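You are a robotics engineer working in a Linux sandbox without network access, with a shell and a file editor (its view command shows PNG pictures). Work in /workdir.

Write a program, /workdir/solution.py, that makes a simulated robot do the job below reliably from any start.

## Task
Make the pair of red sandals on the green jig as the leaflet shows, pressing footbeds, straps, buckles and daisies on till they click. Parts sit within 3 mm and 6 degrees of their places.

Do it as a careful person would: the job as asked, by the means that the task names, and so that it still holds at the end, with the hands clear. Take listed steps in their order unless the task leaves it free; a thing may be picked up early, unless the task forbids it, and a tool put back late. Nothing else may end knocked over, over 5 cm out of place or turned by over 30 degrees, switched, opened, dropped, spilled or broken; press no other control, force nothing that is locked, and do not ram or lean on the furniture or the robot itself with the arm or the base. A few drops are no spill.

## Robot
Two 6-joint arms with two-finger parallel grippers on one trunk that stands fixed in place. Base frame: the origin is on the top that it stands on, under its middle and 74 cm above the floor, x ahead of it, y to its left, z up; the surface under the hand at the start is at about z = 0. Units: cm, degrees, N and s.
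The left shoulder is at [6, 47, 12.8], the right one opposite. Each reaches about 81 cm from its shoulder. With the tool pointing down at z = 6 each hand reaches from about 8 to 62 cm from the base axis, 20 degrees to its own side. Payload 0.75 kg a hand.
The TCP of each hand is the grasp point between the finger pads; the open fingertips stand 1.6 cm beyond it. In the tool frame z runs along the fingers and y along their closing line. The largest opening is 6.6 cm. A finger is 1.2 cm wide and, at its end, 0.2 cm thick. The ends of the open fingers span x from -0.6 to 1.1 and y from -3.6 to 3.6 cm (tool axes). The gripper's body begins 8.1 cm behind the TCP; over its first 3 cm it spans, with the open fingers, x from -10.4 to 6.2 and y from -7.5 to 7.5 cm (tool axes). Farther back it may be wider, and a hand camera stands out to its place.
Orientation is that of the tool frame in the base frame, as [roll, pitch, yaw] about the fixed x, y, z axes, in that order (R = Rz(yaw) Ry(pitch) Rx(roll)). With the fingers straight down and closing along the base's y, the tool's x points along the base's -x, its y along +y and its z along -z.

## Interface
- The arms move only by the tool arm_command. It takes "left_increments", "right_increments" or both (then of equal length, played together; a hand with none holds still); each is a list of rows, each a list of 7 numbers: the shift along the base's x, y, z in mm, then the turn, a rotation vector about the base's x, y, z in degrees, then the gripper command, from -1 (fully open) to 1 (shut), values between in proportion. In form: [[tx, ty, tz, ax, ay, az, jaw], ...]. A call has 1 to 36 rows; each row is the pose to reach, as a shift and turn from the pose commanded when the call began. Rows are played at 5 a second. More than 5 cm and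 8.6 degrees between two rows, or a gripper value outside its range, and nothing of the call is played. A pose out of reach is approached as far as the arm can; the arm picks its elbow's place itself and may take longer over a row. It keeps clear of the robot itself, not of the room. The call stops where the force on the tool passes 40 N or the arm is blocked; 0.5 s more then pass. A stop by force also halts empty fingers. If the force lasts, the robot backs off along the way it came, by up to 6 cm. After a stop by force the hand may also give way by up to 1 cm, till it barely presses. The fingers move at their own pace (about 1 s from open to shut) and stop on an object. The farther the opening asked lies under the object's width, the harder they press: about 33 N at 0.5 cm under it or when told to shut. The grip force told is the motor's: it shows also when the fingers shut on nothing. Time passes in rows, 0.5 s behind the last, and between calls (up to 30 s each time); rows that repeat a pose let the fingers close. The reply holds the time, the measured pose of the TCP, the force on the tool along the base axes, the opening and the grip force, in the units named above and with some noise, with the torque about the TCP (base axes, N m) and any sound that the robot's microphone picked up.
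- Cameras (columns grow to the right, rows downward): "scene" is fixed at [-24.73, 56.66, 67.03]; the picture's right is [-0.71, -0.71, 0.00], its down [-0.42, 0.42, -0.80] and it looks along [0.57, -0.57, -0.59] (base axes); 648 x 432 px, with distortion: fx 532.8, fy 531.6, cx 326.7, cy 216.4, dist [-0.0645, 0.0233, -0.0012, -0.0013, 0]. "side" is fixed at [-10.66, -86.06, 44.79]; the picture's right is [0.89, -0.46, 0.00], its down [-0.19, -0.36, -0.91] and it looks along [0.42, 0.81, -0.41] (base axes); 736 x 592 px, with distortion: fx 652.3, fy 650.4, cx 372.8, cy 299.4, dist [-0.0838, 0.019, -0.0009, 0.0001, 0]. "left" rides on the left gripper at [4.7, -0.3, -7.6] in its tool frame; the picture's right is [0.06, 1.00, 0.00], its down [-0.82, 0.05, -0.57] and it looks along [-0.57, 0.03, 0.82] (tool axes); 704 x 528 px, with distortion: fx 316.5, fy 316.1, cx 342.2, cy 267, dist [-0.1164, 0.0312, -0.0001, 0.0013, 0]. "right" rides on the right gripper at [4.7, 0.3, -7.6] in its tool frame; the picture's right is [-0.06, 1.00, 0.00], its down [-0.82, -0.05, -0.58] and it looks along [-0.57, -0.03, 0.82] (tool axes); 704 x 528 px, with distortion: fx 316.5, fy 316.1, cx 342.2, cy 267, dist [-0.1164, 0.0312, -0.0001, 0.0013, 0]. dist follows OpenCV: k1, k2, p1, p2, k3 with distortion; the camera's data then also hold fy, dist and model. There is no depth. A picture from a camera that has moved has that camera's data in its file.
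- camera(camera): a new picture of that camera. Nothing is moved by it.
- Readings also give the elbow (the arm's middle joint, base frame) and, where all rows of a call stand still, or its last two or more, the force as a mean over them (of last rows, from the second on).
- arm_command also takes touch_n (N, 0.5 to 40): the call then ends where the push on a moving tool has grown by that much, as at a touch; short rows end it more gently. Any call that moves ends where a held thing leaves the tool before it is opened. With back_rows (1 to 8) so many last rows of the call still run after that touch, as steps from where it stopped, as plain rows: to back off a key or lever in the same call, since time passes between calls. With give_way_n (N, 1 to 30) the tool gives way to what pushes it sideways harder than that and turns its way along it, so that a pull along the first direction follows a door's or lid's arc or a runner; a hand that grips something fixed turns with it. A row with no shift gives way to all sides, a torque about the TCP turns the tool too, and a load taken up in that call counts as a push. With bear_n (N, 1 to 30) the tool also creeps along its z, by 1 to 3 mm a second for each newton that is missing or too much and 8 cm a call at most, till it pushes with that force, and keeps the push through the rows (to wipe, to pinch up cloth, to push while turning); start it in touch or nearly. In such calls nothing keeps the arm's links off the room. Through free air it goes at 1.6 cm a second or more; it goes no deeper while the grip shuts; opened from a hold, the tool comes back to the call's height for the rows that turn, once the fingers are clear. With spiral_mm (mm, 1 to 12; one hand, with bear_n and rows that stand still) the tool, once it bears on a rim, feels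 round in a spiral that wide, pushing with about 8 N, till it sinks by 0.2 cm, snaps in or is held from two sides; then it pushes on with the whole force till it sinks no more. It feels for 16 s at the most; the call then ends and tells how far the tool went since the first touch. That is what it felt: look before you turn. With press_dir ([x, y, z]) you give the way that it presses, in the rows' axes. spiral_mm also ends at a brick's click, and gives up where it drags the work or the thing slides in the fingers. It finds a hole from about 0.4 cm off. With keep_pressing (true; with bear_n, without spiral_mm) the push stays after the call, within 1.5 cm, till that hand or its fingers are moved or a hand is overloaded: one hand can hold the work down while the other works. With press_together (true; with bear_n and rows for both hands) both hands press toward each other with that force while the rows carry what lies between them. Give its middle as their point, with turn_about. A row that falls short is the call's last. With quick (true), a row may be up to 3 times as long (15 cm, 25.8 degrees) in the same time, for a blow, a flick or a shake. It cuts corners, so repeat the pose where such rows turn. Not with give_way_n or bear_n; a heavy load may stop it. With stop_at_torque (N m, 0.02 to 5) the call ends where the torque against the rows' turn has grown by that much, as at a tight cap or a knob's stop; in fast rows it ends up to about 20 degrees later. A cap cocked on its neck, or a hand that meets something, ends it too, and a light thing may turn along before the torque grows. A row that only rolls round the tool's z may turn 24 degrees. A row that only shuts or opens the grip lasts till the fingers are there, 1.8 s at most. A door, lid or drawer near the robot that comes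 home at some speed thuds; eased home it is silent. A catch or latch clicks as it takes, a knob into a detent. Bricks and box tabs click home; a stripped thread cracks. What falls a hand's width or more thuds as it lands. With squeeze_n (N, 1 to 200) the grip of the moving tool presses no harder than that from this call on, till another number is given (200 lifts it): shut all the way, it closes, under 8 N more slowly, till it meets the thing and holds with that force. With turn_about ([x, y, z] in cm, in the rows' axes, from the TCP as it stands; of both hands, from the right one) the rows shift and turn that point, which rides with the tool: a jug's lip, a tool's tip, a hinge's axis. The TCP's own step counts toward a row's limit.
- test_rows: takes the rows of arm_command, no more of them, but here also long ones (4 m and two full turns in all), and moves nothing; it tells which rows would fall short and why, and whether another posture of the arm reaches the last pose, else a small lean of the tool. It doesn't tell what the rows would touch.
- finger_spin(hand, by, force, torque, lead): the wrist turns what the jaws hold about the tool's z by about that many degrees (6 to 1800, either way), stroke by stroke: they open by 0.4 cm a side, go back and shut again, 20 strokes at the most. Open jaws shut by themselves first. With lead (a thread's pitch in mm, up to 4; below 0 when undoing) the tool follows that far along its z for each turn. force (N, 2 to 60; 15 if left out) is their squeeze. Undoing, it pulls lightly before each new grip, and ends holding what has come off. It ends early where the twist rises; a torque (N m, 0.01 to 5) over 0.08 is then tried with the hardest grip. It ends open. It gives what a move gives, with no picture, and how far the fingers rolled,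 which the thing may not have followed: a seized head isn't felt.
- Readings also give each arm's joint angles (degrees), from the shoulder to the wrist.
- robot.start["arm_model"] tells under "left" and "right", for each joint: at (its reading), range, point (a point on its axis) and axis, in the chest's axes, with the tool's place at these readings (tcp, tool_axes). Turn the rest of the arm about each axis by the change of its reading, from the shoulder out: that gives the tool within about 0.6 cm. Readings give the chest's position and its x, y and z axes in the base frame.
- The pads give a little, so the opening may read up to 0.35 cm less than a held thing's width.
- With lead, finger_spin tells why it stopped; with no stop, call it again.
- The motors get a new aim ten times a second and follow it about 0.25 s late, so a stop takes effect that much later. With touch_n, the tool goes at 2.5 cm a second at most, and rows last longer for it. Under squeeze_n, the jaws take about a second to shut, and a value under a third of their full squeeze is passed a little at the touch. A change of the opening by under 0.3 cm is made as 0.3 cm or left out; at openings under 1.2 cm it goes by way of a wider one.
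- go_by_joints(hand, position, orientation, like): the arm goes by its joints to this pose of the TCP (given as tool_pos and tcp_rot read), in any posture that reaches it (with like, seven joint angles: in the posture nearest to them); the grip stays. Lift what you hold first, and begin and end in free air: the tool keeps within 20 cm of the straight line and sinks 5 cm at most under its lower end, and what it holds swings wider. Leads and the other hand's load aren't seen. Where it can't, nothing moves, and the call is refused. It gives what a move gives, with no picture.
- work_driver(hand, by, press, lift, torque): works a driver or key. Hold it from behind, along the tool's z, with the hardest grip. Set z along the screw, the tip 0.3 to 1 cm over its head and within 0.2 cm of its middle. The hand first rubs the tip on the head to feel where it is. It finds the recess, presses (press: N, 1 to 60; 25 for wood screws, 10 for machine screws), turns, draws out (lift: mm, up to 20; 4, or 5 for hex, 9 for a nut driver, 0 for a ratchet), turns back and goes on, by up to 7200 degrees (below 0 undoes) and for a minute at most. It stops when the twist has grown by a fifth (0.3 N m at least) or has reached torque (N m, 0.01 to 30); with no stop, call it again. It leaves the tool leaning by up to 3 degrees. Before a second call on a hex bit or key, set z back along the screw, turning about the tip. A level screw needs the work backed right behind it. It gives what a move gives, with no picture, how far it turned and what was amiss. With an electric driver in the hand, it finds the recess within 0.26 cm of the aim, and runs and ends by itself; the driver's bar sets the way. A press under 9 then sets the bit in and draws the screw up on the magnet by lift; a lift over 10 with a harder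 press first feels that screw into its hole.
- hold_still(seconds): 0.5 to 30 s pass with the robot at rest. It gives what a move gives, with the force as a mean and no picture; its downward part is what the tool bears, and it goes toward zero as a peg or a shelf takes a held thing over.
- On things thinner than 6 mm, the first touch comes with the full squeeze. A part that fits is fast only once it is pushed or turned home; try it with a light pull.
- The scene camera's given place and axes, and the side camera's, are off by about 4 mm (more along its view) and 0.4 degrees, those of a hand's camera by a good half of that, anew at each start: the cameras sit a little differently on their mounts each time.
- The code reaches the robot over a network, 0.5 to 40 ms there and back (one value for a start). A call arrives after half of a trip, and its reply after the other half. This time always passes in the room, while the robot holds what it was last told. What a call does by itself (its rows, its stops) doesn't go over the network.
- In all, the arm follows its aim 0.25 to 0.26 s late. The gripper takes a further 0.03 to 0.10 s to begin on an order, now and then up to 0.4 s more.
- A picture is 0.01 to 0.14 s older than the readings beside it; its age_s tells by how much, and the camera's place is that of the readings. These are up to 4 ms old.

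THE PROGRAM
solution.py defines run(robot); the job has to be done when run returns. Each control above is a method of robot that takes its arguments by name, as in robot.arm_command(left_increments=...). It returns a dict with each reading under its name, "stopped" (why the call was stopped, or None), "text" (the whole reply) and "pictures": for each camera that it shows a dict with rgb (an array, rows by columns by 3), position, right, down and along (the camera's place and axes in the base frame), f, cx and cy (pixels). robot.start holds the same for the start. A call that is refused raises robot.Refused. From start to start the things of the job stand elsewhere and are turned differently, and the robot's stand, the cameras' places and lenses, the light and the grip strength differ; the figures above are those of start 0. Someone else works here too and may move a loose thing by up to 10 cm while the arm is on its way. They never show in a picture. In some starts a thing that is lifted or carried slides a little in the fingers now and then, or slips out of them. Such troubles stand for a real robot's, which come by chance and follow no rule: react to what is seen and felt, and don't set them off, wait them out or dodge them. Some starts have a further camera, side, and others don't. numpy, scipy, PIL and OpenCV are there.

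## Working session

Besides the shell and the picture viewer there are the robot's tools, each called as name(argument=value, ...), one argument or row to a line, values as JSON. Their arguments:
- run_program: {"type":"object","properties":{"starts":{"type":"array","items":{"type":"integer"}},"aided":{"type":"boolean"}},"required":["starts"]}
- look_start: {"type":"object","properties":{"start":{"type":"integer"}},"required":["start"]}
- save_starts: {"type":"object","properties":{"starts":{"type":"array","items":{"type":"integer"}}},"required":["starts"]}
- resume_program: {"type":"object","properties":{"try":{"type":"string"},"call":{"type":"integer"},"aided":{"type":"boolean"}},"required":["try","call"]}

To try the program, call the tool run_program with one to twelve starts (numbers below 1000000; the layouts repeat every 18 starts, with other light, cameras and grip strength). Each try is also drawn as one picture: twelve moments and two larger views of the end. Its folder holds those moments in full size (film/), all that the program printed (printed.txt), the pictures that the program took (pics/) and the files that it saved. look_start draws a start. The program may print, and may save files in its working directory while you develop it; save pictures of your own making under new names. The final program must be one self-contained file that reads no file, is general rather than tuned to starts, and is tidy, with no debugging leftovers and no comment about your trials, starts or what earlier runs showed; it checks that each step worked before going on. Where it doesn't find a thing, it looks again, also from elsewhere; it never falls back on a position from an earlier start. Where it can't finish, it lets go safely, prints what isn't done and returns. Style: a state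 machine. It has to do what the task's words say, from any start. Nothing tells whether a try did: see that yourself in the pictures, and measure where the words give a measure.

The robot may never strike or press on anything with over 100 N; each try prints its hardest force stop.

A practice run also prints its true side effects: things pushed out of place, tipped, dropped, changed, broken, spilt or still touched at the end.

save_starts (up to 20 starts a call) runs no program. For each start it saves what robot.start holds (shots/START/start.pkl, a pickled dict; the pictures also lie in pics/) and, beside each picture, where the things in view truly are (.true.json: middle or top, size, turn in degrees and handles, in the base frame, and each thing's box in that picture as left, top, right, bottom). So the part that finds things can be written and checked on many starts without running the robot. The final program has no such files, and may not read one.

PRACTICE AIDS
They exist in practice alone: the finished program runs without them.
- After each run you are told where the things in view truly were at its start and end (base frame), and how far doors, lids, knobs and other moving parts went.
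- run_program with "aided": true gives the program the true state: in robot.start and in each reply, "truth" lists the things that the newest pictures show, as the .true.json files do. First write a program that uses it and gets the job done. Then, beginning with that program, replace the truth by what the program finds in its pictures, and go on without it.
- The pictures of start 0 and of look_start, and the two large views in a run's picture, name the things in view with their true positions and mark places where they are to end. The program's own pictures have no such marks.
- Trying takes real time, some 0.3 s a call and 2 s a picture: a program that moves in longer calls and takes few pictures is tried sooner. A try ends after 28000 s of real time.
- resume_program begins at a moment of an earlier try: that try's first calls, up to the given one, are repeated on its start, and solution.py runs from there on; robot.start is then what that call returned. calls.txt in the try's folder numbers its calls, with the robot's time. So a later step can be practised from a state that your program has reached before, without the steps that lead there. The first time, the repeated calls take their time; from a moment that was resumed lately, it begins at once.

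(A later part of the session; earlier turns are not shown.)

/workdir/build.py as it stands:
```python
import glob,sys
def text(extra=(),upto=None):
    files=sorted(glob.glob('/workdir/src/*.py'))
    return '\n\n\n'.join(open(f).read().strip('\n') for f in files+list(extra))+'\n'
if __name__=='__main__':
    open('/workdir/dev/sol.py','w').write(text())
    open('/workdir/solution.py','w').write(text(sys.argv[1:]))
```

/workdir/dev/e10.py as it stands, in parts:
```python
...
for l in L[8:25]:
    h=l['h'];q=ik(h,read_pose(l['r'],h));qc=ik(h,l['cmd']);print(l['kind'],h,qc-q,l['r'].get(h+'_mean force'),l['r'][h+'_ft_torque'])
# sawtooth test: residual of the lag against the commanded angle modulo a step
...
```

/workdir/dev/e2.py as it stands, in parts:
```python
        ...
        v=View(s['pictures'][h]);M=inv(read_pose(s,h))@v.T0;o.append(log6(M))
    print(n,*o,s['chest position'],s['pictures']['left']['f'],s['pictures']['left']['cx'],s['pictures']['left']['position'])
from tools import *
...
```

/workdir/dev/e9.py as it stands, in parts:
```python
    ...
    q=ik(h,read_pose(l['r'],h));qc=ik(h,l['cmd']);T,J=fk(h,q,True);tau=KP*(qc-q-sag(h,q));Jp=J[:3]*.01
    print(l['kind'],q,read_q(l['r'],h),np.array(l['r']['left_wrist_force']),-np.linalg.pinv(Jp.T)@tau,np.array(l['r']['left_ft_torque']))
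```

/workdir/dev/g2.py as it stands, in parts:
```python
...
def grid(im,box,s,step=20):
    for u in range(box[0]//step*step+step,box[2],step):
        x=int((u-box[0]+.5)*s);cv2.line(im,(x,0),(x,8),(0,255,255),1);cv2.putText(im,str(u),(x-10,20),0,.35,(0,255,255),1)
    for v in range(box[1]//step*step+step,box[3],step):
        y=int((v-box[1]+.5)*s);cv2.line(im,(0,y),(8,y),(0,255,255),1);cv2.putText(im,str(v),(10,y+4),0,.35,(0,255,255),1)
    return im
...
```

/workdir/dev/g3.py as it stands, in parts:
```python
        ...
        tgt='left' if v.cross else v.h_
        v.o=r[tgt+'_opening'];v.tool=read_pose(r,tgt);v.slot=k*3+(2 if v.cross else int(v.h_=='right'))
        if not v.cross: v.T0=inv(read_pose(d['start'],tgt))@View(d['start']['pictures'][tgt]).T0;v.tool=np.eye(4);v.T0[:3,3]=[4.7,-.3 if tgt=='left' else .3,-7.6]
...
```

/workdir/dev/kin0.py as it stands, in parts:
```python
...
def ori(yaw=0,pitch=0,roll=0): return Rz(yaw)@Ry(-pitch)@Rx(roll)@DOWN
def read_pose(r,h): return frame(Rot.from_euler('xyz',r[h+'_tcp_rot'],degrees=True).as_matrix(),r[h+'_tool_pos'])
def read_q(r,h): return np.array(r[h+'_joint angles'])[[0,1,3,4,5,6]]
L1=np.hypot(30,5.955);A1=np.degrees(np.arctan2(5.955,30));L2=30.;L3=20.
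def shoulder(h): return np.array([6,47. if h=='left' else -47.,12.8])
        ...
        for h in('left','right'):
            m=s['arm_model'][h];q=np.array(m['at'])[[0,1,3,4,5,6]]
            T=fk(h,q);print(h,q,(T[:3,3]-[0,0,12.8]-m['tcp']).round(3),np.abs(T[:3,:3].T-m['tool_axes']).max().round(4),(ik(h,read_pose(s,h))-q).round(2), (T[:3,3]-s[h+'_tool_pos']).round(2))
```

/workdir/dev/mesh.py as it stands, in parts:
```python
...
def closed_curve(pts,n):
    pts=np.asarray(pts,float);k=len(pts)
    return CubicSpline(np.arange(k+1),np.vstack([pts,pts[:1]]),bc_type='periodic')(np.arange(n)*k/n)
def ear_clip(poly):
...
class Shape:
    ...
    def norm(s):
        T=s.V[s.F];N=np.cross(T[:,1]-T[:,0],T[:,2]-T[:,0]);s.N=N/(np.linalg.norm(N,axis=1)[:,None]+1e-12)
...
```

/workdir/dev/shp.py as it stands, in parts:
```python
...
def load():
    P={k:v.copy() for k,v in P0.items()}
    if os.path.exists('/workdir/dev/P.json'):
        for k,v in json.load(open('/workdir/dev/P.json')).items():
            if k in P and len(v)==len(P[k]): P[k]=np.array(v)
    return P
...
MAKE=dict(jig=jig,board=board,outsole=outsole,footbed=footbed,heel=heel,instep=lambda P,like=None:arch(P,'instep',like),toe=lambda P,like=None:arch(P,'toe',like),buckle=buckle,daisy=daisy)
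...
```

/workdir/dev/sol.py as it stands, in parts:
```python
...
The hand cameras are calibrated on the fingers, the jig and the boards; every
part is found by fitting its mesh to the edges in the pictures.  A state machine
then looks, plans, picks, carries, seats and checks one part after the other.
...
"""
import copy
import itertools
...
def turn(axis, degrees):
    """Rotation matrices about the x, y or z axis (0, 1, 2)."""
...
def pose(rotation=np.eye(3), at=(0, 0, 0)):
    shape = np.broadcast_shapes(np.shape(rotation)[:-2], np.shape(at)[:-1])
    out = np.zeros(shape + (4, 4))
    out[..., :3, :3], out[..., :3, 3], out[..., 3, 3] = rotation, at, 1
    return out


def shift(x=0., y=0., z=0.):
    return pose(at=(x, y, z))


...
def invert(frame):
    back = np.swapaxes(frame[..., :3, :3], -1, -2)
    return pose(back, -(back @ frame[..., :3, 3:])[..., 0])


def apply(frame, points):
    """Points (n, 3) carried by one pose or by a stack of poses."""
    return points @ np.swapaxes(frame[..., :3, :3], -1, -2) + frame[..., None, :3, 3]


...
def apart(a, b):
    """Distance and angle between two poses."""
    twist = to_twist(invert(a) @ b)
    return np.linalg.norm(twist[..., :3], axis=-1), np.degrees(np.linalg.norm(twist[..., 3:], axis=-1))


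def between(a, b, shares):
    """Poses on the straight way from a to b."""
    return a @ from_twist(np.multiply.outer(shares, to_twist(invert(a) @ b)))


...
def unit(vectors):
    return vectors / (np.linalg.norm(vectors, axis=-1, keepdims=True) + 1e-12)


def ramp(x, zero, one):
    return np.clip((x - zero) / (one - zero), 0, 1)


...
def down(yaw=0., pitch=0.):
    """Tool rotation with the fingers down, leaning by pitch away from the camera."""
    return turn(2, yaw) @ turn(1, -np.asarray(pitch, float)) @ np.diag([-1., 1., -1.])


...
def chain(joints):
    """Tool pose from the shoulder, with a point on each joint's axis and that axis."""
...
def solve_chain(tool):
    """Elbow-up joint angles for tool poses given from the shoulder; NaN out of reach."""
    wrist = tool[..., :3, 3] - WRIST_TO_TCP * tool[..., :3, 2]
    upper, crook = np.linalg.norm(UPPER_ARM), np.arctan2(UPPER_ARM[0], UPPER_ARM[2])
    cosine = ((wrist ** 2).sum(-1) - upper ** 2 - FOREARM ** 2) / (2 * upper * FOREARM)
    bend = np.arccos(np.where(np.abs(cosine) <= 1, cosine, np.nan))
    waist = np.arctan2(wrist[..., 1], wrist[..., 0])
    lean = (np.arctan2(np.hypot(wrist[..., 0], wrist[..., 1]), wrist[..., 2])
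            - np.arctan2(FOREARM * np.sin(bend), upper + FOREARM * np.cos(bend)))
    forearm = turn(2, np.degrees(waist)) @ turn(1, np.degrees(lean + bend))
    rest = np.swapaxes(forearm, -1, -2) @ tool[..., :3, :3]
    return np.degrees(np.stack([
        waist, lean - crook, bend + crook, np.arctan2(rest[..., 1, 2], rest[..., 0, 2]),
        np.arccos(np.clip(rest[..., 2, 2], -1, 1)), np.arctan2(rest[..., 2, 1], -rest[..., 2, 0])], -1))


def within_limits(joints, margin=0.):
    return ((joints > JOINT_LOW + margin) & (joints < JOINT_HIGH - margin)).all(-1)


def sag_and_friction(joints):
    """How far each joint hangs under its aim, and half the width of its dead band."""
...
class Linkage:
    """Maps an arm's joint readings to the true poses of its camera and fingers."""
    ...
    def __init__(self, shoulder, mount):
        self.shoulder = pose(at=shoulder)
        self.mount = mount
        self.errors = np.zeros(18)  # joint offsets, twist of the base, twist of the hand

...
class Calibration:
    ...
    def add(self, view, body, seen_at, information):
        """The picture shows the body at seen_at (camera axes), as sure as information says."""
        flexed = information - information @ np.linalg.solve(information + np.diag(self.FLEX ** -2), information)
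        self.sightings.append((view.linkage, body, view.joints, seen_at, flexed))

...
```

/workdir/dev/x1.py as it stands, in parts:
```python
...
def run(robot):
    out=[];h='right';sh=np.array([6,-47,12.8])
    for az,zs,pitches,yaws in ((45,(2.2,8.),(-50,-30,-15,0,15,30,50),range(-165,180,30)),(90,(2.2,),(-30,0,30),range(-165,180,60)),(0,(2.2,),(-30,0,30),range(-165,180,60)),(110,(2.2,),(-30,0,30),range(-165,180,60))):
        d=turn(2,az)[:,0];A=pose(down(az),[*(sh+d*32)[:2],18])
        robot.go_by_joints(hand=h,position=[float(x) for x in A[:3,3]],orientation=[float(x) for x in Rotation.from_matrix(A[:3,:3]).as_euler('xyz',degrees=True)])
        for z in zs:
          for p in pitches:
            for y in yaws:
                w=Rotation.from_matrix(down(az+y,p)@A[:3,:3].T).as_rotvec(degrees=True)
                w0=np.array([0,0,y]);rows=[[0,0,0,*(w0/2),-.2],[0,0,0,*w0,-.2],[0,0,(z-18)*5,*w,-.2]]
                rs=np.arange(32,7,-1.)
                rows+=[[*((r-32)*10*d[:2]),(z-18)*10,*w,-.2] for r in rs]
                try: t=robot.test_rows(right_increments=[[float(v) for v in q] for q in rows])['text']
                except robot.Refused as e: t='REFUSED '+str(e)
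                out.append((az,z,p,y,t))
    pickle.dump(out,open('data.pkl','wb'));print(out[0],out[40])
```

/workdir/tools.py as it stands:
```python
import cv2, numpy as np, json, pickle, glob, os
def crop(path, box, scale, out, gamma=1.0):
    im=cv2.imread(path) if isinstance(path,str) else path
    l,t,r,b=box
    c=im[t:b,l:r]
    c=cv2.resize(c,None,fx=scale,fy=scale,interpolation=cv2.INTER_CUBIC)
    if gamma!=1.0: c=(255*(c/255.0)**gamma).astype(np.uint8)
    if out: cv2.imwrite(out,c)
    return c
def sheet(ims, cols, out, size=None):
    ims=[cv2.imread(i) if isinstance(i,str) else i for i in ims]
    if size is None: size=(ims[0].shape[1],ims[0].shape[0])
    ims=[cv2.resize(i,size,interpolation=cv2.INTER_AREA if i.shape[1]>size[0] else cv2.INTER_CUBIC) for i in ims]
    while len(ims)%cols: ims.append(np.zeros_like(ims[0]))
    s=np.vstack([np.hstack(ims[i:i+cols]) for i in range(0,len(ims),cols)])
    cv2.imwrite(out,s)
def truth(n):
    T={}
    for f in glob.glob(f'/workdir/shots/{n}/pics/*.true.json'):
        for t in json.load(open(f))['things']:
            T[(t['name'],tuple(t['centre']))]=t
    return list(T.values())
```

View /workdir/tmp/a.png

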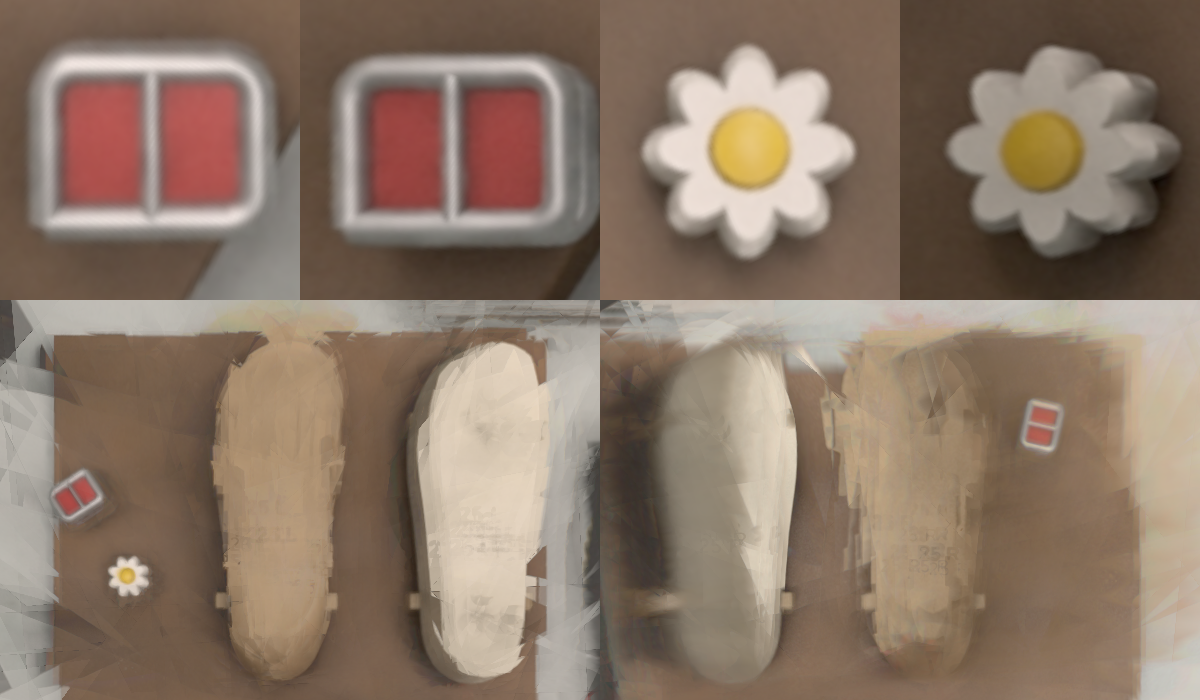

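```bash
cd /workdir
cat > src/b_shapes.py <<'E'
# ---------------------------------------------------------------- shapes
# Left parts; x runs across the foot, y from heel to toe, z up from the underside.

RED, TAN, CREAM, GREEN, MINT, BROWN, WHITE, STEEL, YELLOW, BLACK, TABLE = range(11)
SOLE = [(-.04, -8.32), (1.53, -7.66), (2.32, -5.81), (2.45, -2.93), (2.59, -.86), (3, 1.89), (3.1, 4.46),
        (2.44, 7.18), (.66, 8.37), (-1.55, 7.5), (-2.87, 5.22), (-3.17, 2.57), (-2.9, .07), (-2.58, -3.21),
        (-2.39, -5.91), (-1.64, -7.65)]
PINS = [(1.61, -8.23), (3.49, 1.87), (2.94, 7.29), (-2.94, 6.3), (-3.58, 1.91), (-1.68, -8.23)]
PEGS = [(.06, -5.23), (.06, 3.55)]
NOTCHES = [(-5.15, -3.88, 2.16, -2.24), (-1.63, .64, 2.23, -2.44), (2.79, 4.47, 2.84, -2.77)]
FOOTPRINT = np.array([-5.48, .27, 1.7])
BOARD_TOP = .8


class Shape:
    """A mesh made of closed solids, each given as corners, triangles and colour."""

    def __init__(self, solids):
        self.solids = solids
        starts = np.cumsum([0] + [len(corners) for corners, _, _ in solids])
        self.corners = np.vstack([corners for corners, _, _ in solids])
        self.faces = np.vstack([faces + start for start, (_, faces, _) in zip(starts, solids)])
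        self.colours = np.concatenate([[colour] * len(faces) for _, faces, colour in solids])
        a, b, c = np.swapaxes(self.corners[self.faces], 0, 1)
        self.areas = np.linalg.norm(np.cross(b - a, c - a), axis=1) / 2
        self.normals = unit(np.cross(b - a, c - a))
        halves = self.faces[:, [0, 1, 1, 2, 2, 0]].reshape(-1, 2)
        order = np.lexsort((halves.max(1), halves.min(1)))
        self.edges, self.edge_faces = halves[order[::2]], order.reshape(-1, 2) // 3
        low, high = self.corners.min(0), self.corners.max(0)
        self.middle, self.radius = (low + high) / 2, np.linalg.norm(self.corners - (low + high) / 2, axis=1).max()

    def mirrored(self):
        return Shape([(corners * [-1, 1, 1], faces[:, ::-1], colour) for corners, faces, colour in self.solids])

    @functools.lru_cache(maxsize=None)
    def dots(self, gap):
        """Points about a gap apart all over the surface, with their faces."""
        count = int(self.areas.sum() / gap ** 2)
        steps = np.arange(count) + .5
        faces = np.searchsorted(np.cumsum(self.areas), steps * gap ** 2)
        along, across = np.sqrt(steps * .7548777 % 1)[:, None], (steps * .5698403 % 1)[:, None]
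        a, b, c = np.swapaxes(self.corners[self.faces[faces]], 0, 1)
        return a + along * (b - a + across * (c - b)), faces


def cross2(a, b):
    return a[..., 0] * b[..., 1] - a[..., 1] * b[..., 0]


def triangulate(outline):
    """Triangles that fill a counter-clockwise outline, by clipping ears."""
    left, triangles = list(range(len(outline))), []
    while len(left) > 3:
        points = outline[left]
        before, after = np.roll(points, 1, 0), np.roll(points, -1, 0)
        for k in np.argsort(np.linalg.norm(before - after, axis=1)):
            a, b, c = before[k], points[k], after[k]
            inside = np.min([cross2(q - p, points - p) for p, q in ((a, b), (b, c), (c, a))], axis=0) > 1e-9
            if cross2(b - a, c - b) > 1e-9 and not inside.any():
                break
        triangles.append([left[k - 1], left[k], left[(k + 1) % len(left)]])
        left.pop(k)
    return np.array(triangles + [left])


def loft(rings, colour, cap=None):
    """A solid through rings that run counter-clockwise as seen from the last one."""
    rings = np.asarray(rings, float)
    count, size = rings.shape[:2]
    a = np.arange((count - 1) * size)
    b = a - a % size + (a + 1) % size
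    cap = np.array([[0, k, k + 1] for k in range(1, size - 1)]) if cap is None else cap
    faces = np.vstack([np.c_[a, b, b + size], np.c_[a, b + size, a + size], cap[:, ::-1], cap + (count - 1) * size])
    return rings.reshape(-1, 3), faces, colour


def raised(outline, z):
    return np.c_[outline, np.broadcast_to(z, len(outline))]


def slab(outline, bottom, top, colour):
    return loft([raised(outline, bottom), raised(outline, top)], colour, triangulate(outline))


def spindle(centre, profile, colour, sides=12):
    circle = turn(2, np.arange(sides) * 360 / sides)[:, :2, 0]
    return loft([raised(centre + radius * circle, z) for radius, z in profile], colour)


def oblong(half_x, half_y, radius=.02, steps=2):
    signs = np.repeat([(1, 1), (-1, 1), (-1, -1), (1, -1)], steps, axis=0)
    angles = np.add.outer(np.arange(4) * 90, np.linspace(0, 90, steps)).ravel()
    return signs * [half_x - radius, half_y - radius] + radius * turn(2, angles)[:, :2, 0]


def outward(path):
    along = unit(np.gradient(path, axis=0))
    return np.c_[along[:, 1], -along[:, 0]]


def sole_outline(grow=0., count=64):
    curve = CubicSpline(np.arange(len(SOLE) + 1), SOLE + SOLE[:1], bc_type='periodic')
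    path = curve(np.arange(-1, count + 1) * len(SOLE) / count)
    return (path + grow * outward(path))[1:-1]


def band(path, sections):
    """Rings round a flat path; a section lies along the path's normal and across its plane."""
    return np.concatenate([path[:, None] + sections[..., :1] * outward(path)[:, None], sections[..., 1:]], -1)


def make_jig():
    top = FOOTPRINT[2]
    left = Shape([slab(sole_outline() + FOOTPRINT[:2], top - .01, top + .01, MINT)]
                 + [spindle(pin + FOOTPRINT[:2], [(.2, top), (.2, 2.3), (.06, 2.5)], STEEL, 6) for pin in PINS])
    return Shape([slab(oblong(11.5, 10.75, .1), 0, top, GREEN)] + left.solids + left.mirrored().solids)


def make_board():
    rails = [slab(oblong(3, .35) + place, BOARD_TOP, 1.5, TAN) for place in itertools.product((8.6, -1.15), (0, 8.45))]
    return Shape([slab(oblong(12.5, 14), 0, BOARD_TOP, BROWN)] + rails)


def make_outsole():
    pegs = [spindle(peg, [(.36, .8), (.36, 1.4), (.28, 1.5)], CREAM) for peg in PEGS]
    return Shape([slab(sole_outline(.09), 0, .91, CREAM)] + pegs)


def make_footbed():
    outline = sole_outline(-.05, 256)
    tip = outline[:, 1].argmax()
    sides = []
    for side, (sign, rim) in enumerate(((1, outline[:tip + 1]), (-1, outline[:tip - 1:-1]))):
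        rim = rim[sign * rim[:, 0] > .66 * (rim[:, 1] < 0) - 9 * (rim[:, 1] >= 0)]
        length = np.r_[0, np.cumsum(np.linalg.norm(np.diff(rim, axis=0), axis=1))]
        ends = np.reshape([-9, *np.array(NOTCHES)[:, :2].ravel(), 9], (4, 2))
        points = [(sign * .66, -7.97)]
        for k, count in enumerate((7, 3, 3, 9)):
            at = np.linspace(*np.interp(ends[k], rim[:, 1], length), count)
            points += zip(np.interp(at, length, rim[:, 0]), np.interp(at, length, rim[:, 1]))
            points += [(notch[2 + side], y) for notch in NOTCHES[k:k + 1] for y in notch[:2]]
        sides.append(np.array(points))
    notched = np.vstack([sides[0], sides[1][-2::-1]])
    return Shape([slab(sole_outline(-.05), 0, .85, TAN), slab(notched, .85, 1.75, TAN)])


def make_heel_strap():
    half = np.array([(2.4, 1.08), (2.19, -.46), (1.58, -1.37), (.78, -1.87)])
    knots = np.vstack([half * [-1, 1], (0, -2.03), half[::-1]])
    length = np.r_[0, np.cumsum(np.linalg.norm(np.diff(knots, axis=0), axis=1))]
    bow = CubicSpline(length, knots, bc_type=((1, [0, -1]), (1, [0, 1])))(np.linspace(0, length[-1], 21))
    path = np.vstack([(-2.4, 2.2), bow, (2.4, 2.2)])
    section = oblong(.19, .825, .17, 3) + (0, 3.775)
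    solids = [loft(band(path, np.tile(section, (len(path), 1, 1)))[:, ::-1], RED)]
    for place, size, tip in (((2.4, 1.6), (.19, .6), (.5, .8)), ((-2.4, 1.6), (.19, .6), (.5, .8)),
                             ((0, -2.03), (.6, .19), (.8, .5))):
        leg = oblong(*size)
        solids.append(loft([raised(leg * tip + place, 0), raised(leg + place, .21), raised(leg + place, 3.25)], RED))
    return Shape(solids)


def make_arch(half_span, spring, radii, half_width, slant, boss_top):
    """A strap over the foot: straight legs up to the spring, then a bow with these radii."""
    angles = np.linspace(0, 180, 23)
    radius = CubicSpline(np.linspace(0, 180, 11), [half_span, *radii, half_span], bc_type='clamped')(angles)
    bow = radius[:, None] * turn(2, angles)[:, :2, 0] + (0, spring)
    path = np.vstack([(half_span, 0), (half_span, .3), bow, (-half_span, .3), (-half_span, 0)])
    sections = np.tile(oblong(.18, half_width, .14, 3), (len(path), 1, 1))
    sections[[0, -1]] *= (.9, 1 - .18 / half_width)
    rings = band(path, sections)[..., [0, 2, 1]]
    rings[..., 2] -= slant * rings[..., 1] * ramp(path[:, 1:], spring, path[:, 1].max())
    stud = [(r, boss_top + z) for r, z in ((.15, -.1), (.21, .27), (.17, .4), (.06, .48))]
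    return Shape([loft(rings, RED), spindle((STUD_X, 0), [(.64, boss_top - .5), (.64, boss_top)], RED, 14),
                  spindle((STUD_X, 0), stud, STEEL, 10)])


def make_buckle():
    rings = [raised(oblong(1.2 - inset, .95 - inset, .4 - inset, 4), z)
             for inset, z in ((.17, 0), (0, .17), (0, .63), (.15, .78))]
    return Shape([loft(rings, STEEL)] + [slab(oblong(.38, .6, .1) + (x, 0), .77, .79, RED) for x in (-.49, .49)])


def make_daisy():
    angles = np.add.outer(np.arange(8) * 45, [-22.5, -12, -5, 5, 12]).ravel()
    petals = np.tile([.68, .87, .99, .99, .87], 8)[:, None] * turn(2, angles)[:, :2, 0]
    return Shape([slab(petals, 0, .72, WHITE), spindle((0, 0), [(.4, .7), (.4, .8), (.24, .87), (.05, .9)], YELLOW)])


def finger_rings(sections, opening):
    """Rings of the finger on the tool's +y side; a section is z and the limits of x and y."""
    return np.array([[(x0, y0, z), (x1, y0, z), (x1, y1, z), (x0, y1, z)]
                     for z, x0, x1, y0, y1 in sections]) + (0, .987 * opening / 2, 0)


def make_fingers(sections, opening):
    rings = finger_rings(sections, opening)
    return Shape([loft(rings, BLACK), loft(rings[:, ::-1] * [1, -1, 1], BLACK)])


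STUD_X = -.29
FINGERTIP = [(-3.2, -1.94, 1.76, .49, 2.3), (1.6, -.16, .83, 0, .15)]
FINGER = [(-6.2, -2.6, 2.6, .2, 5.2), (-4.2, -2.3, 2.1, .5, 3.4)] + FINGERTIP
E
sed -i 's/^import copy$/import copy\nimport functools/' src/a_geometry.py
python build.py; cd dev; python - <<'E'
from sol import *
import shp,time
P=shp.load()
t=time.time()
S=dict(jig=make_jig(),board=make_board(),outsole=make_outsole(),footbed=make_footbed(),heel=make_heel_strap(),instep=make_arch(2.535,1.3,[2.62,2.92,3.24,3.22,2.95,2.82,2.75,2.68,2.58],1.1,.21,4.83),toe=make_arch(3.02,1.2,[3.06,3.02,2.69,2.34,2.14,2.15,2.32,2.63,2.96],.8,.25,3.81),buckle=make_buckle(),daisy=make_daisy(),f=make_fingers(FINGER,2))
print(time.time()-t)
vol=lambda T:((np.cross(T[:,0],T[:,1])*T[:,2]).sum()/6).round(2)
for k,s in S.items():
    o=shp.MAKE[k](P) if k in shp.MAKE else None
    print(k,len(s.faces),vol(s.corners[s.faces]),vol(o.V[o.F]) if o else '',s.corners.min(0).round(2),s.corners.max(0).round(2),len(s.dots(.2)[0]),[vol(c[f]) for c,f,_ in s.solids[:4]])
print(S['footbed'].solids[1][0][:12].round(2),S['footbed'].solids[1][0][50:60].round(2))
E
```

```text
0.05720090866088867
jig 916 844.85 839.36 [-11.5  -10.75   0.  ] [11.5  10.75  2.5 ] 37261 [np.float64(840.62), np.float64(1.68), np.float64(0.07), np.float64(0.07)]
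board 140 571.76 560.0 [-12.5 -14.    0. ] [12.5 14.   1.5] 38893 [np.float64(560.0), np.float64(2.94), np.float64(2.94), np.float64(2.94)]
outsole 388 80.38 80.42 [-3.26 -8.41  0.  ] [3.22 8.46 1.5 ] 5401 [np.float64(79.85), np.float64(0.26), np.float64(0.26)]
footbed 476 140.84 140.91 [-3.12 -8.27  0.  ] [3.08 8.32 1.75] 9831 [np.float64(69.92), np.float64(70.92)]
heel 680 10.89 10.42 [-2.59 -2.22  0.  ] [2.59 2.2  4.6 ] 1868 [np.float64(6.55), np.float64(1.45), np.float64(1.45), np.float64(1.45)]
instep 772 9.57 9.62 [-2.71 -1.1   0.  ] [2.71 1.1  5.31] 1578 [np.float64(8.89), np.float64(0.62), np.float64(0.05)]
toe 772 6.68 6.67 [-3.2 -0.8  0. ] [3.2  0.8  4.29] 1158 [np.float64(6.0), np.float64(0.62), np.float64(0.05)]
buckle 180 3.28 3.3 [-1.2  -0.95  0.  ] [1.2  0.95 0.79] 428 [np.float64(3.24), np.float64(0.02), np.float64(0.02)]
daisy 248 1.79 1.91 [-0.99 -0.99  0.  ] [0.99 0.99 0.9 ] 290 [np.float64(1.72), np.float64(0.07)]
f 56 121.26  [-2.6  -6.19 -6.2 ] [2.6  6.19 1.6 ] 5671 [np.float64(60.63), np.float64(60.63)]
[[ 0.66 -7.97  0.85]
 [ 0.69 -8.14  0.85]
 [ 1.22 -7.85  0.85]
 [ 1.66 -7.44  0.85]
 [ 1.97 -6.92  0.85]
 [ 2.17 -6.35  0.85]
 [ 2.28 -5.75  0.85]
 [ 2.34 -5.15  0.85]
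 [ 2.16 -5.15  0.85]
 [ 2.16 -3.88  0.85]
 [ 2.39 -3.88  0.85]
 [ 2.4  -2.75  0.85]] [[-2.36 -5.77  0.85]
 [-2.24 -6.38  0.85]
 [-2.04 -6.97  0.85]
 [-1.71 -7.5   0.85]
 [-1.24 -7.91  0.85]
 [-0.68 -8.17  0.85]
 [-0.66 -7.97  0.85]
 [ 0.66 -7.97  1.75]
 [ 0.69 -8.14  1.75]
 [ 1.22 -7.85  1.75]]
```

```bash
cd /workdir; cat > src/e_room.py <<'E'
# ---------------------------------------------------------------- free space

BASE_RADIUS, BASE_TOP, POLE_RADIUS = 10.5, 8., 5.
LEAFLET_GAP, LEAFLET_HALF_WIDTH, LEAFLET_SLOPE, LEAFLET_TOP = 15., 22., 2., 30.


@functools.lru_cache(maxsize=None)
def gripper_points(opening):
    """Points on the gripper in tool axes, and the level of clearance that each needs."""
    sections = np.array(FINGER)
    depths = np.r_[np.linspace(1.6, -.8, 9), np.linspace(-1.4, -6.2, 8)]
    rings = finger_rings(np.c_[depths, np.array([np.interp(depths, sections[:, 0], column)
                                                 for column in sections.T[1:]]).T], opening)
    rings = np.concatenate([rings, (2 * rings + rings[:, [1, 0, 3, 2]]) / 3], 1).reshape(-1, 3)
    fingers = np.vstack([rings, rings * [1, -1, 1]])
    rim = oblong(8.3, 7.5, 1.5, 2) + (-2.1, 0)
    rim = np.vstack([rim + share * (np.roll(rim, 1, 0) - rim) for share in np.arange(8) / 8])
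    wrist = 4.5 * turn(2, np.arange(12) * 30)[:, :2, 0]
    body = np.vstack([raised(rim, -8.1), raised(rim[::3] / 2, -8.1), raised(rim[::2], -11.5),
                      *[raised(wrist, z) for z in (-16, -20, -24)]])
    return np.vstack([fingers, body]), np.r_[np.digitize(-fingers[:, 2], [0, 3]), np.full(len(body), 3)]


class Room:
    """Height maps of what stands on the table, grown by margins from narrow to wide."""

    CELL, CORNER, SIZE = .15, np.array([-15., -66.]), (580, 880)
    MARGINS = (1, 2, 3, 5, 8, 12)  # cells

    def __init__(self, bodies, bases, leaflet):
        x, y = np.ogrid[:self.SIZE[0], :self.SIZE[1]]
        x, y = (x + .5) * self.CELL + self.CORNER[0], (y + .5) * self.CELL + self.CORNER[1]
        heights = np.clip((x - leaflet[0]) * LEAFLET_SLOPE, 0, LEAFLET_TOP) * (abs(y - leaflet[1]) < LEAFLET_HALF_WIDTH)
        heights[np.hypot(x, y) < POLE_RADIUS] = 200
        for base in bases:
            heights[np.hypot(x - base[0], y - base[1]) < BASE_RADIUS] = BASE_TOP
        heights = heights.astype(np.float32)
        for body in bodies:
            dots = apply(body.pose, body.shape.dots(self.CELL / 1.4)[0])
            np.maximum.at(heights.ravel(), self.cells(dots), dots[:, 2].astype(np.float32))
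        maps = []
        for margin in range(1, self.MARGINS[-1] + 1):
            heights = cv2.dilate(heights, cv2.getStructuringElement(
                cv2.MORPH_RECT if margin % 3 == 2 else cv2.MORPH_CROSS, (3, 3)))
            if margin in self.MARGINS:
                maps.append(heights.ravel() + np.float32(.6 * margin * self.CELL))
        self.maps = np.array(maps)

    def cells(self, points):
        row, column = [np.clip(((points[..., k] - self.CORNER[k]) / self.CELL).astype(np.int32), 0, self.SIZE[k] - 1)
                       for k in (0, 1)]
        return row * self.SIZE[1] + column

    def ground(self, points, level=0):
        """Height of the highest thing under and round the points."""
        return self.maps[level, self.cells(points)] - .6 * self.MARGINS[level] * self.CELL

    def roominess(self, poses, points, levels, sink=0.):
        """0 where the points collide at these poses, up to 3 where they have plenty of room."""
        world = apply(poses.astype(np.float32), points.astype(np.float32))
        cells, z = self.cells(world), world[..., 2] - np.reshape(sink, (-1, 1))
        return sum((z > self.maps[np.minimum(levels + extra, len(self.maps) - 1), cells]).all(-1).astype(int)
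                   for extra in range(3))
E
cat > src/f_hand.py <<'E'
# ---------------------------------------------------------------- arms

FULL_OPENING = 6.6
NEUTRAL = np.array([0, -8, 108, 0, 80, 0.])


class Blocked(Exception):
    """A move ended before its goal."""


class Hand:
    """One arm, moved in true poses of the tool despite its sag, friction and misreadings."""

    def __init__(self, robot, name):
        self.robot, self.name = robot, name
        self.side = 1 if name == 'left' else -1
        self.shoulder = pose(at=np.round(np.add(robot.start['chest position'],
                                                robot.start['arm_model'][name]['point'][1]), 1))
        self.sounds = []
        self.read(robot.start)
        picture = robot.start['pictures'][name]
        camera = pose(Rotation.from_matrix(np.c_[picture['right'], picture['down'], picture['along']]).as_matrix(),
                      picture['position'])
        self.linkage = Linkage(self.shoulder, invert(self.reading) @ camera)
        self.aim, self.aim_is_exact = self.reading, False
        self.grip = FULL_OPENING

    def read(self, reply):
        self.reading = pose(Rotation.from_euler('xyz', reply[self.name + '_tcp_rot'], degrees=True).as_matrix(),
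                            reply[self.name + '_tool_pos'])
        self.joints = solve_chain(invert(self.shoulder) @ self.reading)
        self.opening = reply[self.name + '_opening']
        self.force = np.array(reply.get(self.name + '_mean force', reply[self.name + '_wrist_force']))
        self.reply = reply

    @property
    def tool(self):
        return self.linkage.tool(self.joints)

    def aims(self, joints, ways=0.):
        """Commands that bring the joints to these angles when they turn these ways."""
        sag, friction = np.swapaxes([sag_and_friction(row) for row in joints], 0, 1)
        return joints - sag + friction * ways

    def rows(self, aims, origin):
        poses = self.shoulder @ chain(aims)[0]
        turns = Rotation.from_matrix(poses[:, :3, :3] @ origin[:3, :3].T).as_rotvec(degrees=True)
        jaw = np.clip(1 - 2 * self.grip / FULL_OPENING, -1, 1)
        rows = np.c_[10 * (poses[:, :3, 3] - origin[:3, 3]), turns, np.full(len(poses), jaw)]
        return {self.name + '_increments': rows.tolist()}, poses[-1]

    def play(self, aims, **options):
        for first in range(0, len(aims), 24):
            rows, self.aim = self.rows(aims[first:first + 24], self.aim)
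            self.read(self.robot.arm_command(**rows, **options))
            if self.reply['stopped'] or 'out of reach' in self.reply['text']:
                self.aim, self.aim_is_exact = self.reading, False
                raise Blocked(self.reply['stopped'] or 'out of reach')

    def recover_aim(self):
        """After a stop the commanded pose is known only roughly; a move by joints sets it anew."""
        if not self.aim_is_exact:
            self.aim = self.shoulder @ chain(self.aims([self.joints])[0])[0]
            angles = Rotation.from_matrix(self.aim[:3, :3]).as_euler('xyz', degrees=True)
            self.read(self.robot.go_by_joints(hand=self.name, position=self.aim[:3, 3].tolist(),
                                              orientation=angles.tolist(),
                                              like=list(self.reply[self.name + '_joint angles'])))
            self.aim_is_exact = True

    def follow(self, path, speed=3.5):
        """Runs along a dense path of joint angles, at most speed cm a row, easing in and out."""
        poses = chain(path)[0]
        distance, angle = apart(poses[:-1], poses[1:])
        length = np.r_[0, np.cumsum(np.maximum(distance / speed, angle / min(6., 3 * speed)))]
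        count = int(length[-1]) + 2
        pace = np.ones(count)
        pace[[0, -1]] = .5
        at = np.cumsum(pace) / pace.sum() * length[-1]
        joints = np.array([np.interp(at, length, column) for column in path.T]).T
        ways = np.clip(np.diff(joints, axis=0, prepend=path[:1]) / .05, -1, 1)
        self.play(np.vstack([self.aims(joints, ways), self.aims(joints[-1:], ways[-1]), self.aims(joints[-1:])]))

    def slide(self, goal, speed=1.):
        """Goes straight to the goal."""
        path = self.linkage.joints(between(self.tool, goal, np.linspace(0, 1, 12)))
        if not within_limits(path, -3).all():
            raise Blocked('out of reach')
        self.follow(path, speed)

    def settle(self, goal, tolerance=.06, tries=6):
        """Nudges the joints until the fingertips rest at the goal."""
        wanted, lag = self.linkage.joints(goal), np.zeros(6)
        for _ in range(tries):
            if self.miss(goal) < tolerance:
                return True
            error = wanted - self.joints
            ways = np.clip(error / .04, -1, 1)
            push = self.aims([wanted], ways) + lag
            self.play(np.vstack([push, push, self.aims([wanted]) + lag]))
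            lag = np.clip(lag + .6 * (wanted - self.joints), -.5, .5)
        return self.miss(goal) < tolerance

    def miss(self, goal):
        distance, angle = apart(self.tool @ shift(z=1.6), goal @ shift(z=1.6))
        return max(distance, angle / 10)

    def set_grip(self, opening, rows=4):
        self.grip = opening
        self.play(np.repeat(self.aims([self.joints]), rows, 0))

    def route(self, goal, room, points, levels):
        """A path of joint angles to the goal that keeps these points of the tool clear, or None."""
        ends = np.array([self.joints, self.linkage.joints(goal)])
        if not within_limits(ends[1], -3):
            return None
        neutral = np.where([True, False, False, False, False, True], ends, NEUTRAL)
        for shares in sorted(itertools.product((0, .25, .55, 1), repeat=2), key=sum):
            knots = [ends[0], *(ends + np.c_[list(shares)] * (neutral - ends)), ends[1]]
            path = np.vstack([np.linspace(a, b, 1 + int(abs(b - a).max() / 1.5), endpoint=False)
                              for a, b in itertools.pairwise(knots)] + [ends[1]])
            poses = self.linkage.tool(path)
            travelled = np.r_[0, np.cumsum(apart(poses[:-1], poses[1:])[0])]
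            from_ends = np.minimum(travelled, travelled[-1] - travelled)
            roominess = room.roominess(poses, points, levels, np.minimum(.3 * from_ends, 2.5))
            if (roominess >= np.digitize(from_ends, [1, 3, 6])).all() and self.can_follow(path[::-4][::-1]):
                return path
        return None

    def can_follow(self, path):
        """Whether the robot would keep clear of itself on this path."""
        picks = np.unique(np.linspace(0, len(path) - 1, 30).round().astype(int))
        rows, _ = self.rows(self.aims(path[picks]), self.aim)
        return 'fall short' not in self.robot.test_rows(**rows)['text']
E
python - <<'E'
import re
s=open('/workdir/src/d_kinematics.py').read()
s=s.replace("        self.shoulder = pose(at=shoulder)\n        self.mount = mount\n","        self.shoulder, self.mount = shoulder, mount\n")
open('/workdir/src/d_kinematics.py','w').write(s)
E
python build.py; cd dev; python - <<'E'
from sol import *
print(chain(NEUTRAL)[0].round(2), len(gripper_points(3.)[0]))
import pickle
s=pickle.load(open('/workdir/shots/1/start.pkl','rb'));print({k:v for k,v in s['pictures']['left'].items() if k!='rgb'});print(s['text'][:600])
E
```

```text
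[[-1.    0.    0.   31.27]
 [ 0.    1.    0.    0.  ]
 [-0.    0.   -1.    5.33]
 [ 0.    0.    0.    1.  ]] 426
{'position': array([26.68, 16.11, 35.38]), 'right': array([-0.0577,  0.9983,  0.013 ]), 'down': array([0.8216, 0.0401, 0.5687]), 'along': array([ 0.5672,  0.0435, -0.8224]), 'f': 316.5, 'cx': 342.2, 'cy': 267.0, 'fy': 316.1, 'dist': array([-1.164e-01,  3.120e-02, -1.000e-04,  1.300e-03,  0.000e+00]), 'model': 'radial', 'age_s': 0.027}
t: 0.0
left_tool_pos: [31.23, 16.5, 27.98]
left_tcp_rot: [179.3, -0.5, 179.8]
left_wrist_force: [-0.4, 0.0, 0.5]
left_ft_torque: [0.06, 0.04, 0.02]
left_opening: 6.59
left_gripper_force: 0.0
left_joint angles: [50.4, 9.1, 0.0, 68.5, 0.0, 103.4, 50.2]
left_elbow: [12.8, 38.79, 41.5]
right_tool_pos: [31.06, -16.83, 27.69]
right_tcp_rot: [-179.4, -0.5, -179.7]
right_wrist_force: [0.5, 0.0, -0.6]
right_ft_torque: [0.04, 0.03, 0.04]
right_opening: 6.59
right_gripper_force: 0.1
right_joint angles: [50.3, 8.0, 0.0, 70.5, 0.0, 102.3, 49.9]
right_elbow: [12.49, -39.21, 41.69]
chest position: [0.01, 0.0
```

```bash
cd /workdir; df -h . | tail -1; ls runs/007_start0/pics | head -14 | tr '\n' ' '; cat >> src/f_hand.py <<'E'

    def viewpoints(self, target, distance, heading, pitch):
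        """Tool poses that show the target above the fingertips, those most like the wish first."""
        turns, leans, nearer = [grid.ravel() for grid in np.meshgrid(
            np.arange(-180, 180, 15), np.arange(-30, 46, 7.5), (1, .85, .7, 1.2))]
        cameras = pose(down(heading + turns, pitch + leans)) @ self.linkage.mount
        cameras[:, :3, 3] = target - distance * nearer[:, None] * (cameras[:, :3, :3] @ unit(np.array([0, -.36, 1])))
        tools = cameras @ invert(self.linkage.mount)
        order = np.argsort((turns / 35) ** 2 + (leans / 14) ** 2 + (np.log(nearer) / .17) ** 2)
        return tools[order[within_limits(self.linkage.joints(tools), 3)[order]]]
E
cat > dev/x2.py <<'E'
import pickle,time
SURVEY = [(32, 0, -55, 15), (30, 3, 0, 0), (22, 10, -100, 10), (28, 22, -20, -10), (42, 24, 0, 5), (40, 32, -60, 0),
          (44, 38, 30, 10), (26, 40, 40, -15), (26, 32, -70, 0), (16, 30, -120, 0), (8, 26, -150, 5)]
class B: pass
def run(robot):
    hands=[Hand(robot,n) for n in('left','right')];out=[];sett=[]
    b=B();b.shape=Shape([slab(oblong(30,50)+(30,0),0,7,TABLE)]);b.shape.dots=lambda g:Shape.dots(b.shape,.15);b.pose=np.eye(4)
    room=Room([b],[h.shoulder[:3,3] for h in hands],(44,0));pts=gripper_points(6.6)
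    def go(h,cands):
        for T in cands[:40]:
            p=h.route(T,room,*pts)
            if p is not None: h.follow(p);return T
        print('no route')
    def park(h): go(h,[pose(down(h.side*0),(31,h.side*45,20))])
    for h in hands: h.recover_aim()
    t=time.process_time()
    park(hands[1])
    for h in hands:
        for k,(x,y,head,p) in enumerate(SURVEY):
            T=go(h,h.viewpoints(np.array([x,y*h.side,1.]),29,head*h.side,p))
            if T is None: continue
            if k%4==0:
                e=[h.miss(T)]
                for i in range(2): h.settle(T,.0,1);e.append(h.miss(T))
                sett.append(np.round(e,2).tolist())
            r=robot.camera(camera=h.name);out.append((h.name,r,T,{k:v for k,v in h.reply.items() if k!='pictures'}))
        park(h)
    print(sett,h.reply['t'],time.process_time()-t,[k for k in r if k!='pictures'][:5])
    for _,r,_,_ in out:
        for p in r['pictures'].values(): p['rgb']=cv2.imencode('.png',p['rgb'])[1]
    pickle.dump((robot.start,out),open('data.pkl','wb'))
E
python build.py dev/x2.py
```

```text
/dev/vda        252G  2.0G   80G   3% /
000_left.json 000_left.png 000_right.json 000_right.png 000_scene.json 000_scene.png 000_side.json 000_side.png 006_left.json 006_left.png 008_left.json 008_left.png 010_left.json 010_left.png 
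```

run_program(
  starts=[108],
  aided=true,
)

```text
start 108: the program ran to its end; ended at 108 s after 88 calls; force stops 0; side effects: none; picture: runs/010_start108/film.png
truly, at the start (base frame, cm): sandal jig middle [35.4, -5.0, 1.3], turned -90.0 degrees; left child outsole middle [40.2, 14.0, 2.3], turned -90.0 degrees; right child outsole middle [40.2, -24.0, 2.3], turned -90.0 degrees; left child footbed middle [42.2, 24.4, 2.4], turned -78.0 degrees; heel strap middle [25.3, 15.4, 3.1], turned 5.0 degrees; left instep strap middle [27.1, 23.7, 1.9], turned 22.0 degrees; buckle middle [23.2, 10.1, 1.2], turned -27.0 degrees; left toe strap middle [28.6, 35.8, 1.3], turned -175.0 degrees; daisy button middle [40.9, 34.6, 1.3], turned -117.0 degrees; right child footbed middle [40.2, -33.7, 2.4], turned -90.0 degrees; heel strap middle [26.7, -24.7, 3.1], turned 87.0 degrees; right instep strap middle [25.0, -33.0, 1.9], turned 18.0 degrees; buckle middle [45.9, -42.1, 1.2], turned -173.0 degrees; right toe strap middle [21.4, -43.9, 1.3], turned -116.0 degrees; daisy button middle [34.8, -43.0, 1.3], turned 73.0 degrees; left sandal board middle [36.0, 22.5, 0.8], turned -90.0 degrees
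truly, at the end (base frame, cm): sandal jig middle [35.4, -5.0, 1.3], turned -90.0 degrees; left child outsole middle [40.2, 14.0, 2.3], turned -90.0 degrees; right child outsole middle [40.2, -24.0, 2.3], turned -90.0 degrees; left child footbed middle [42.2, 24.4, 2.4], turned -78.0 degrees; heel strap middle [25.3, 15.4, 3.1], turned 5.0 degrees; left instep strap middle [27.1, 23.7, 1.9], turned 22.0 degrees; buckle middle [23.2, 10.1, 1.2], turned -27.0 degrees; left toe strap middle [28.6, 35.8, 1.3], turned -175.0 degrees; daisy button middle [40.9, 34.6, 1.3], turned -117.0 degrees; right child footbed middle [40.2, -33.7, 2.4], turned -90.0 degrees; heel strap middle [26.7, -24.7, 3.1], turned 87.0 degrees; right instep strap middle [25.0, -33.0, 1.9], turned 18.0 degrees; buckle middle [45.9, -42.1, 1.2], turned -173.0 degrees; right toe strap middle [21.4, -43.9, 1.3], turned -116.0 degrees; daisy button middle [34.8, -43.0, 1.3], turned 73.0 degrees; right sandal board middle [36.0, -32.5, 0.8], turned -90.0 degrees
[[0.12, 0.08, 0.11], [0.06, 0.06, 0.01], [0.13, 0.09, 0.08], [0.11, 0.13, 0.15], [0.15, 0.17, 0.14], [0.18, 0.1, 0.08]] 108.4 0.9658319690000001 ['stopped', 'text', 'taken', 'truth']
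```

```bash
cd /workdir; python - <<'E'
from tools import *
st,out=pickle.load(open('runs/010_start108/data.pkl','rb'))
ims=[cv2.imdecode(r['pictures'][h]['rgb'],1)[:,:,::-1].copy() for h,r,_,_ in out]
sheet(ims[:11]+ims[-1:],4,'tmp/a.png',(400,300));print(out[0][1]['text'][:200],out[0][1]['taken'],[t for t in out[0][1]['truth']][:2])
E
```

```text
taken  [{'name': 'sandal jig', 'centre': [35.4, -5.0, 1.3], 'size': [23.0, 21.5, 2.5], 'yaw': -90.0, 'tilt': 0, 'foot_top_z': [0.0, 2.5]}, {'name': 'left child outsole', 'centre': [40.2, 14.0, 2.3], 'size': [6.4, 16.7, 1.5], 'yaw': -90.0, 'tilt': 0, 'foot_top_z': [1.5, 3.0]}]
```

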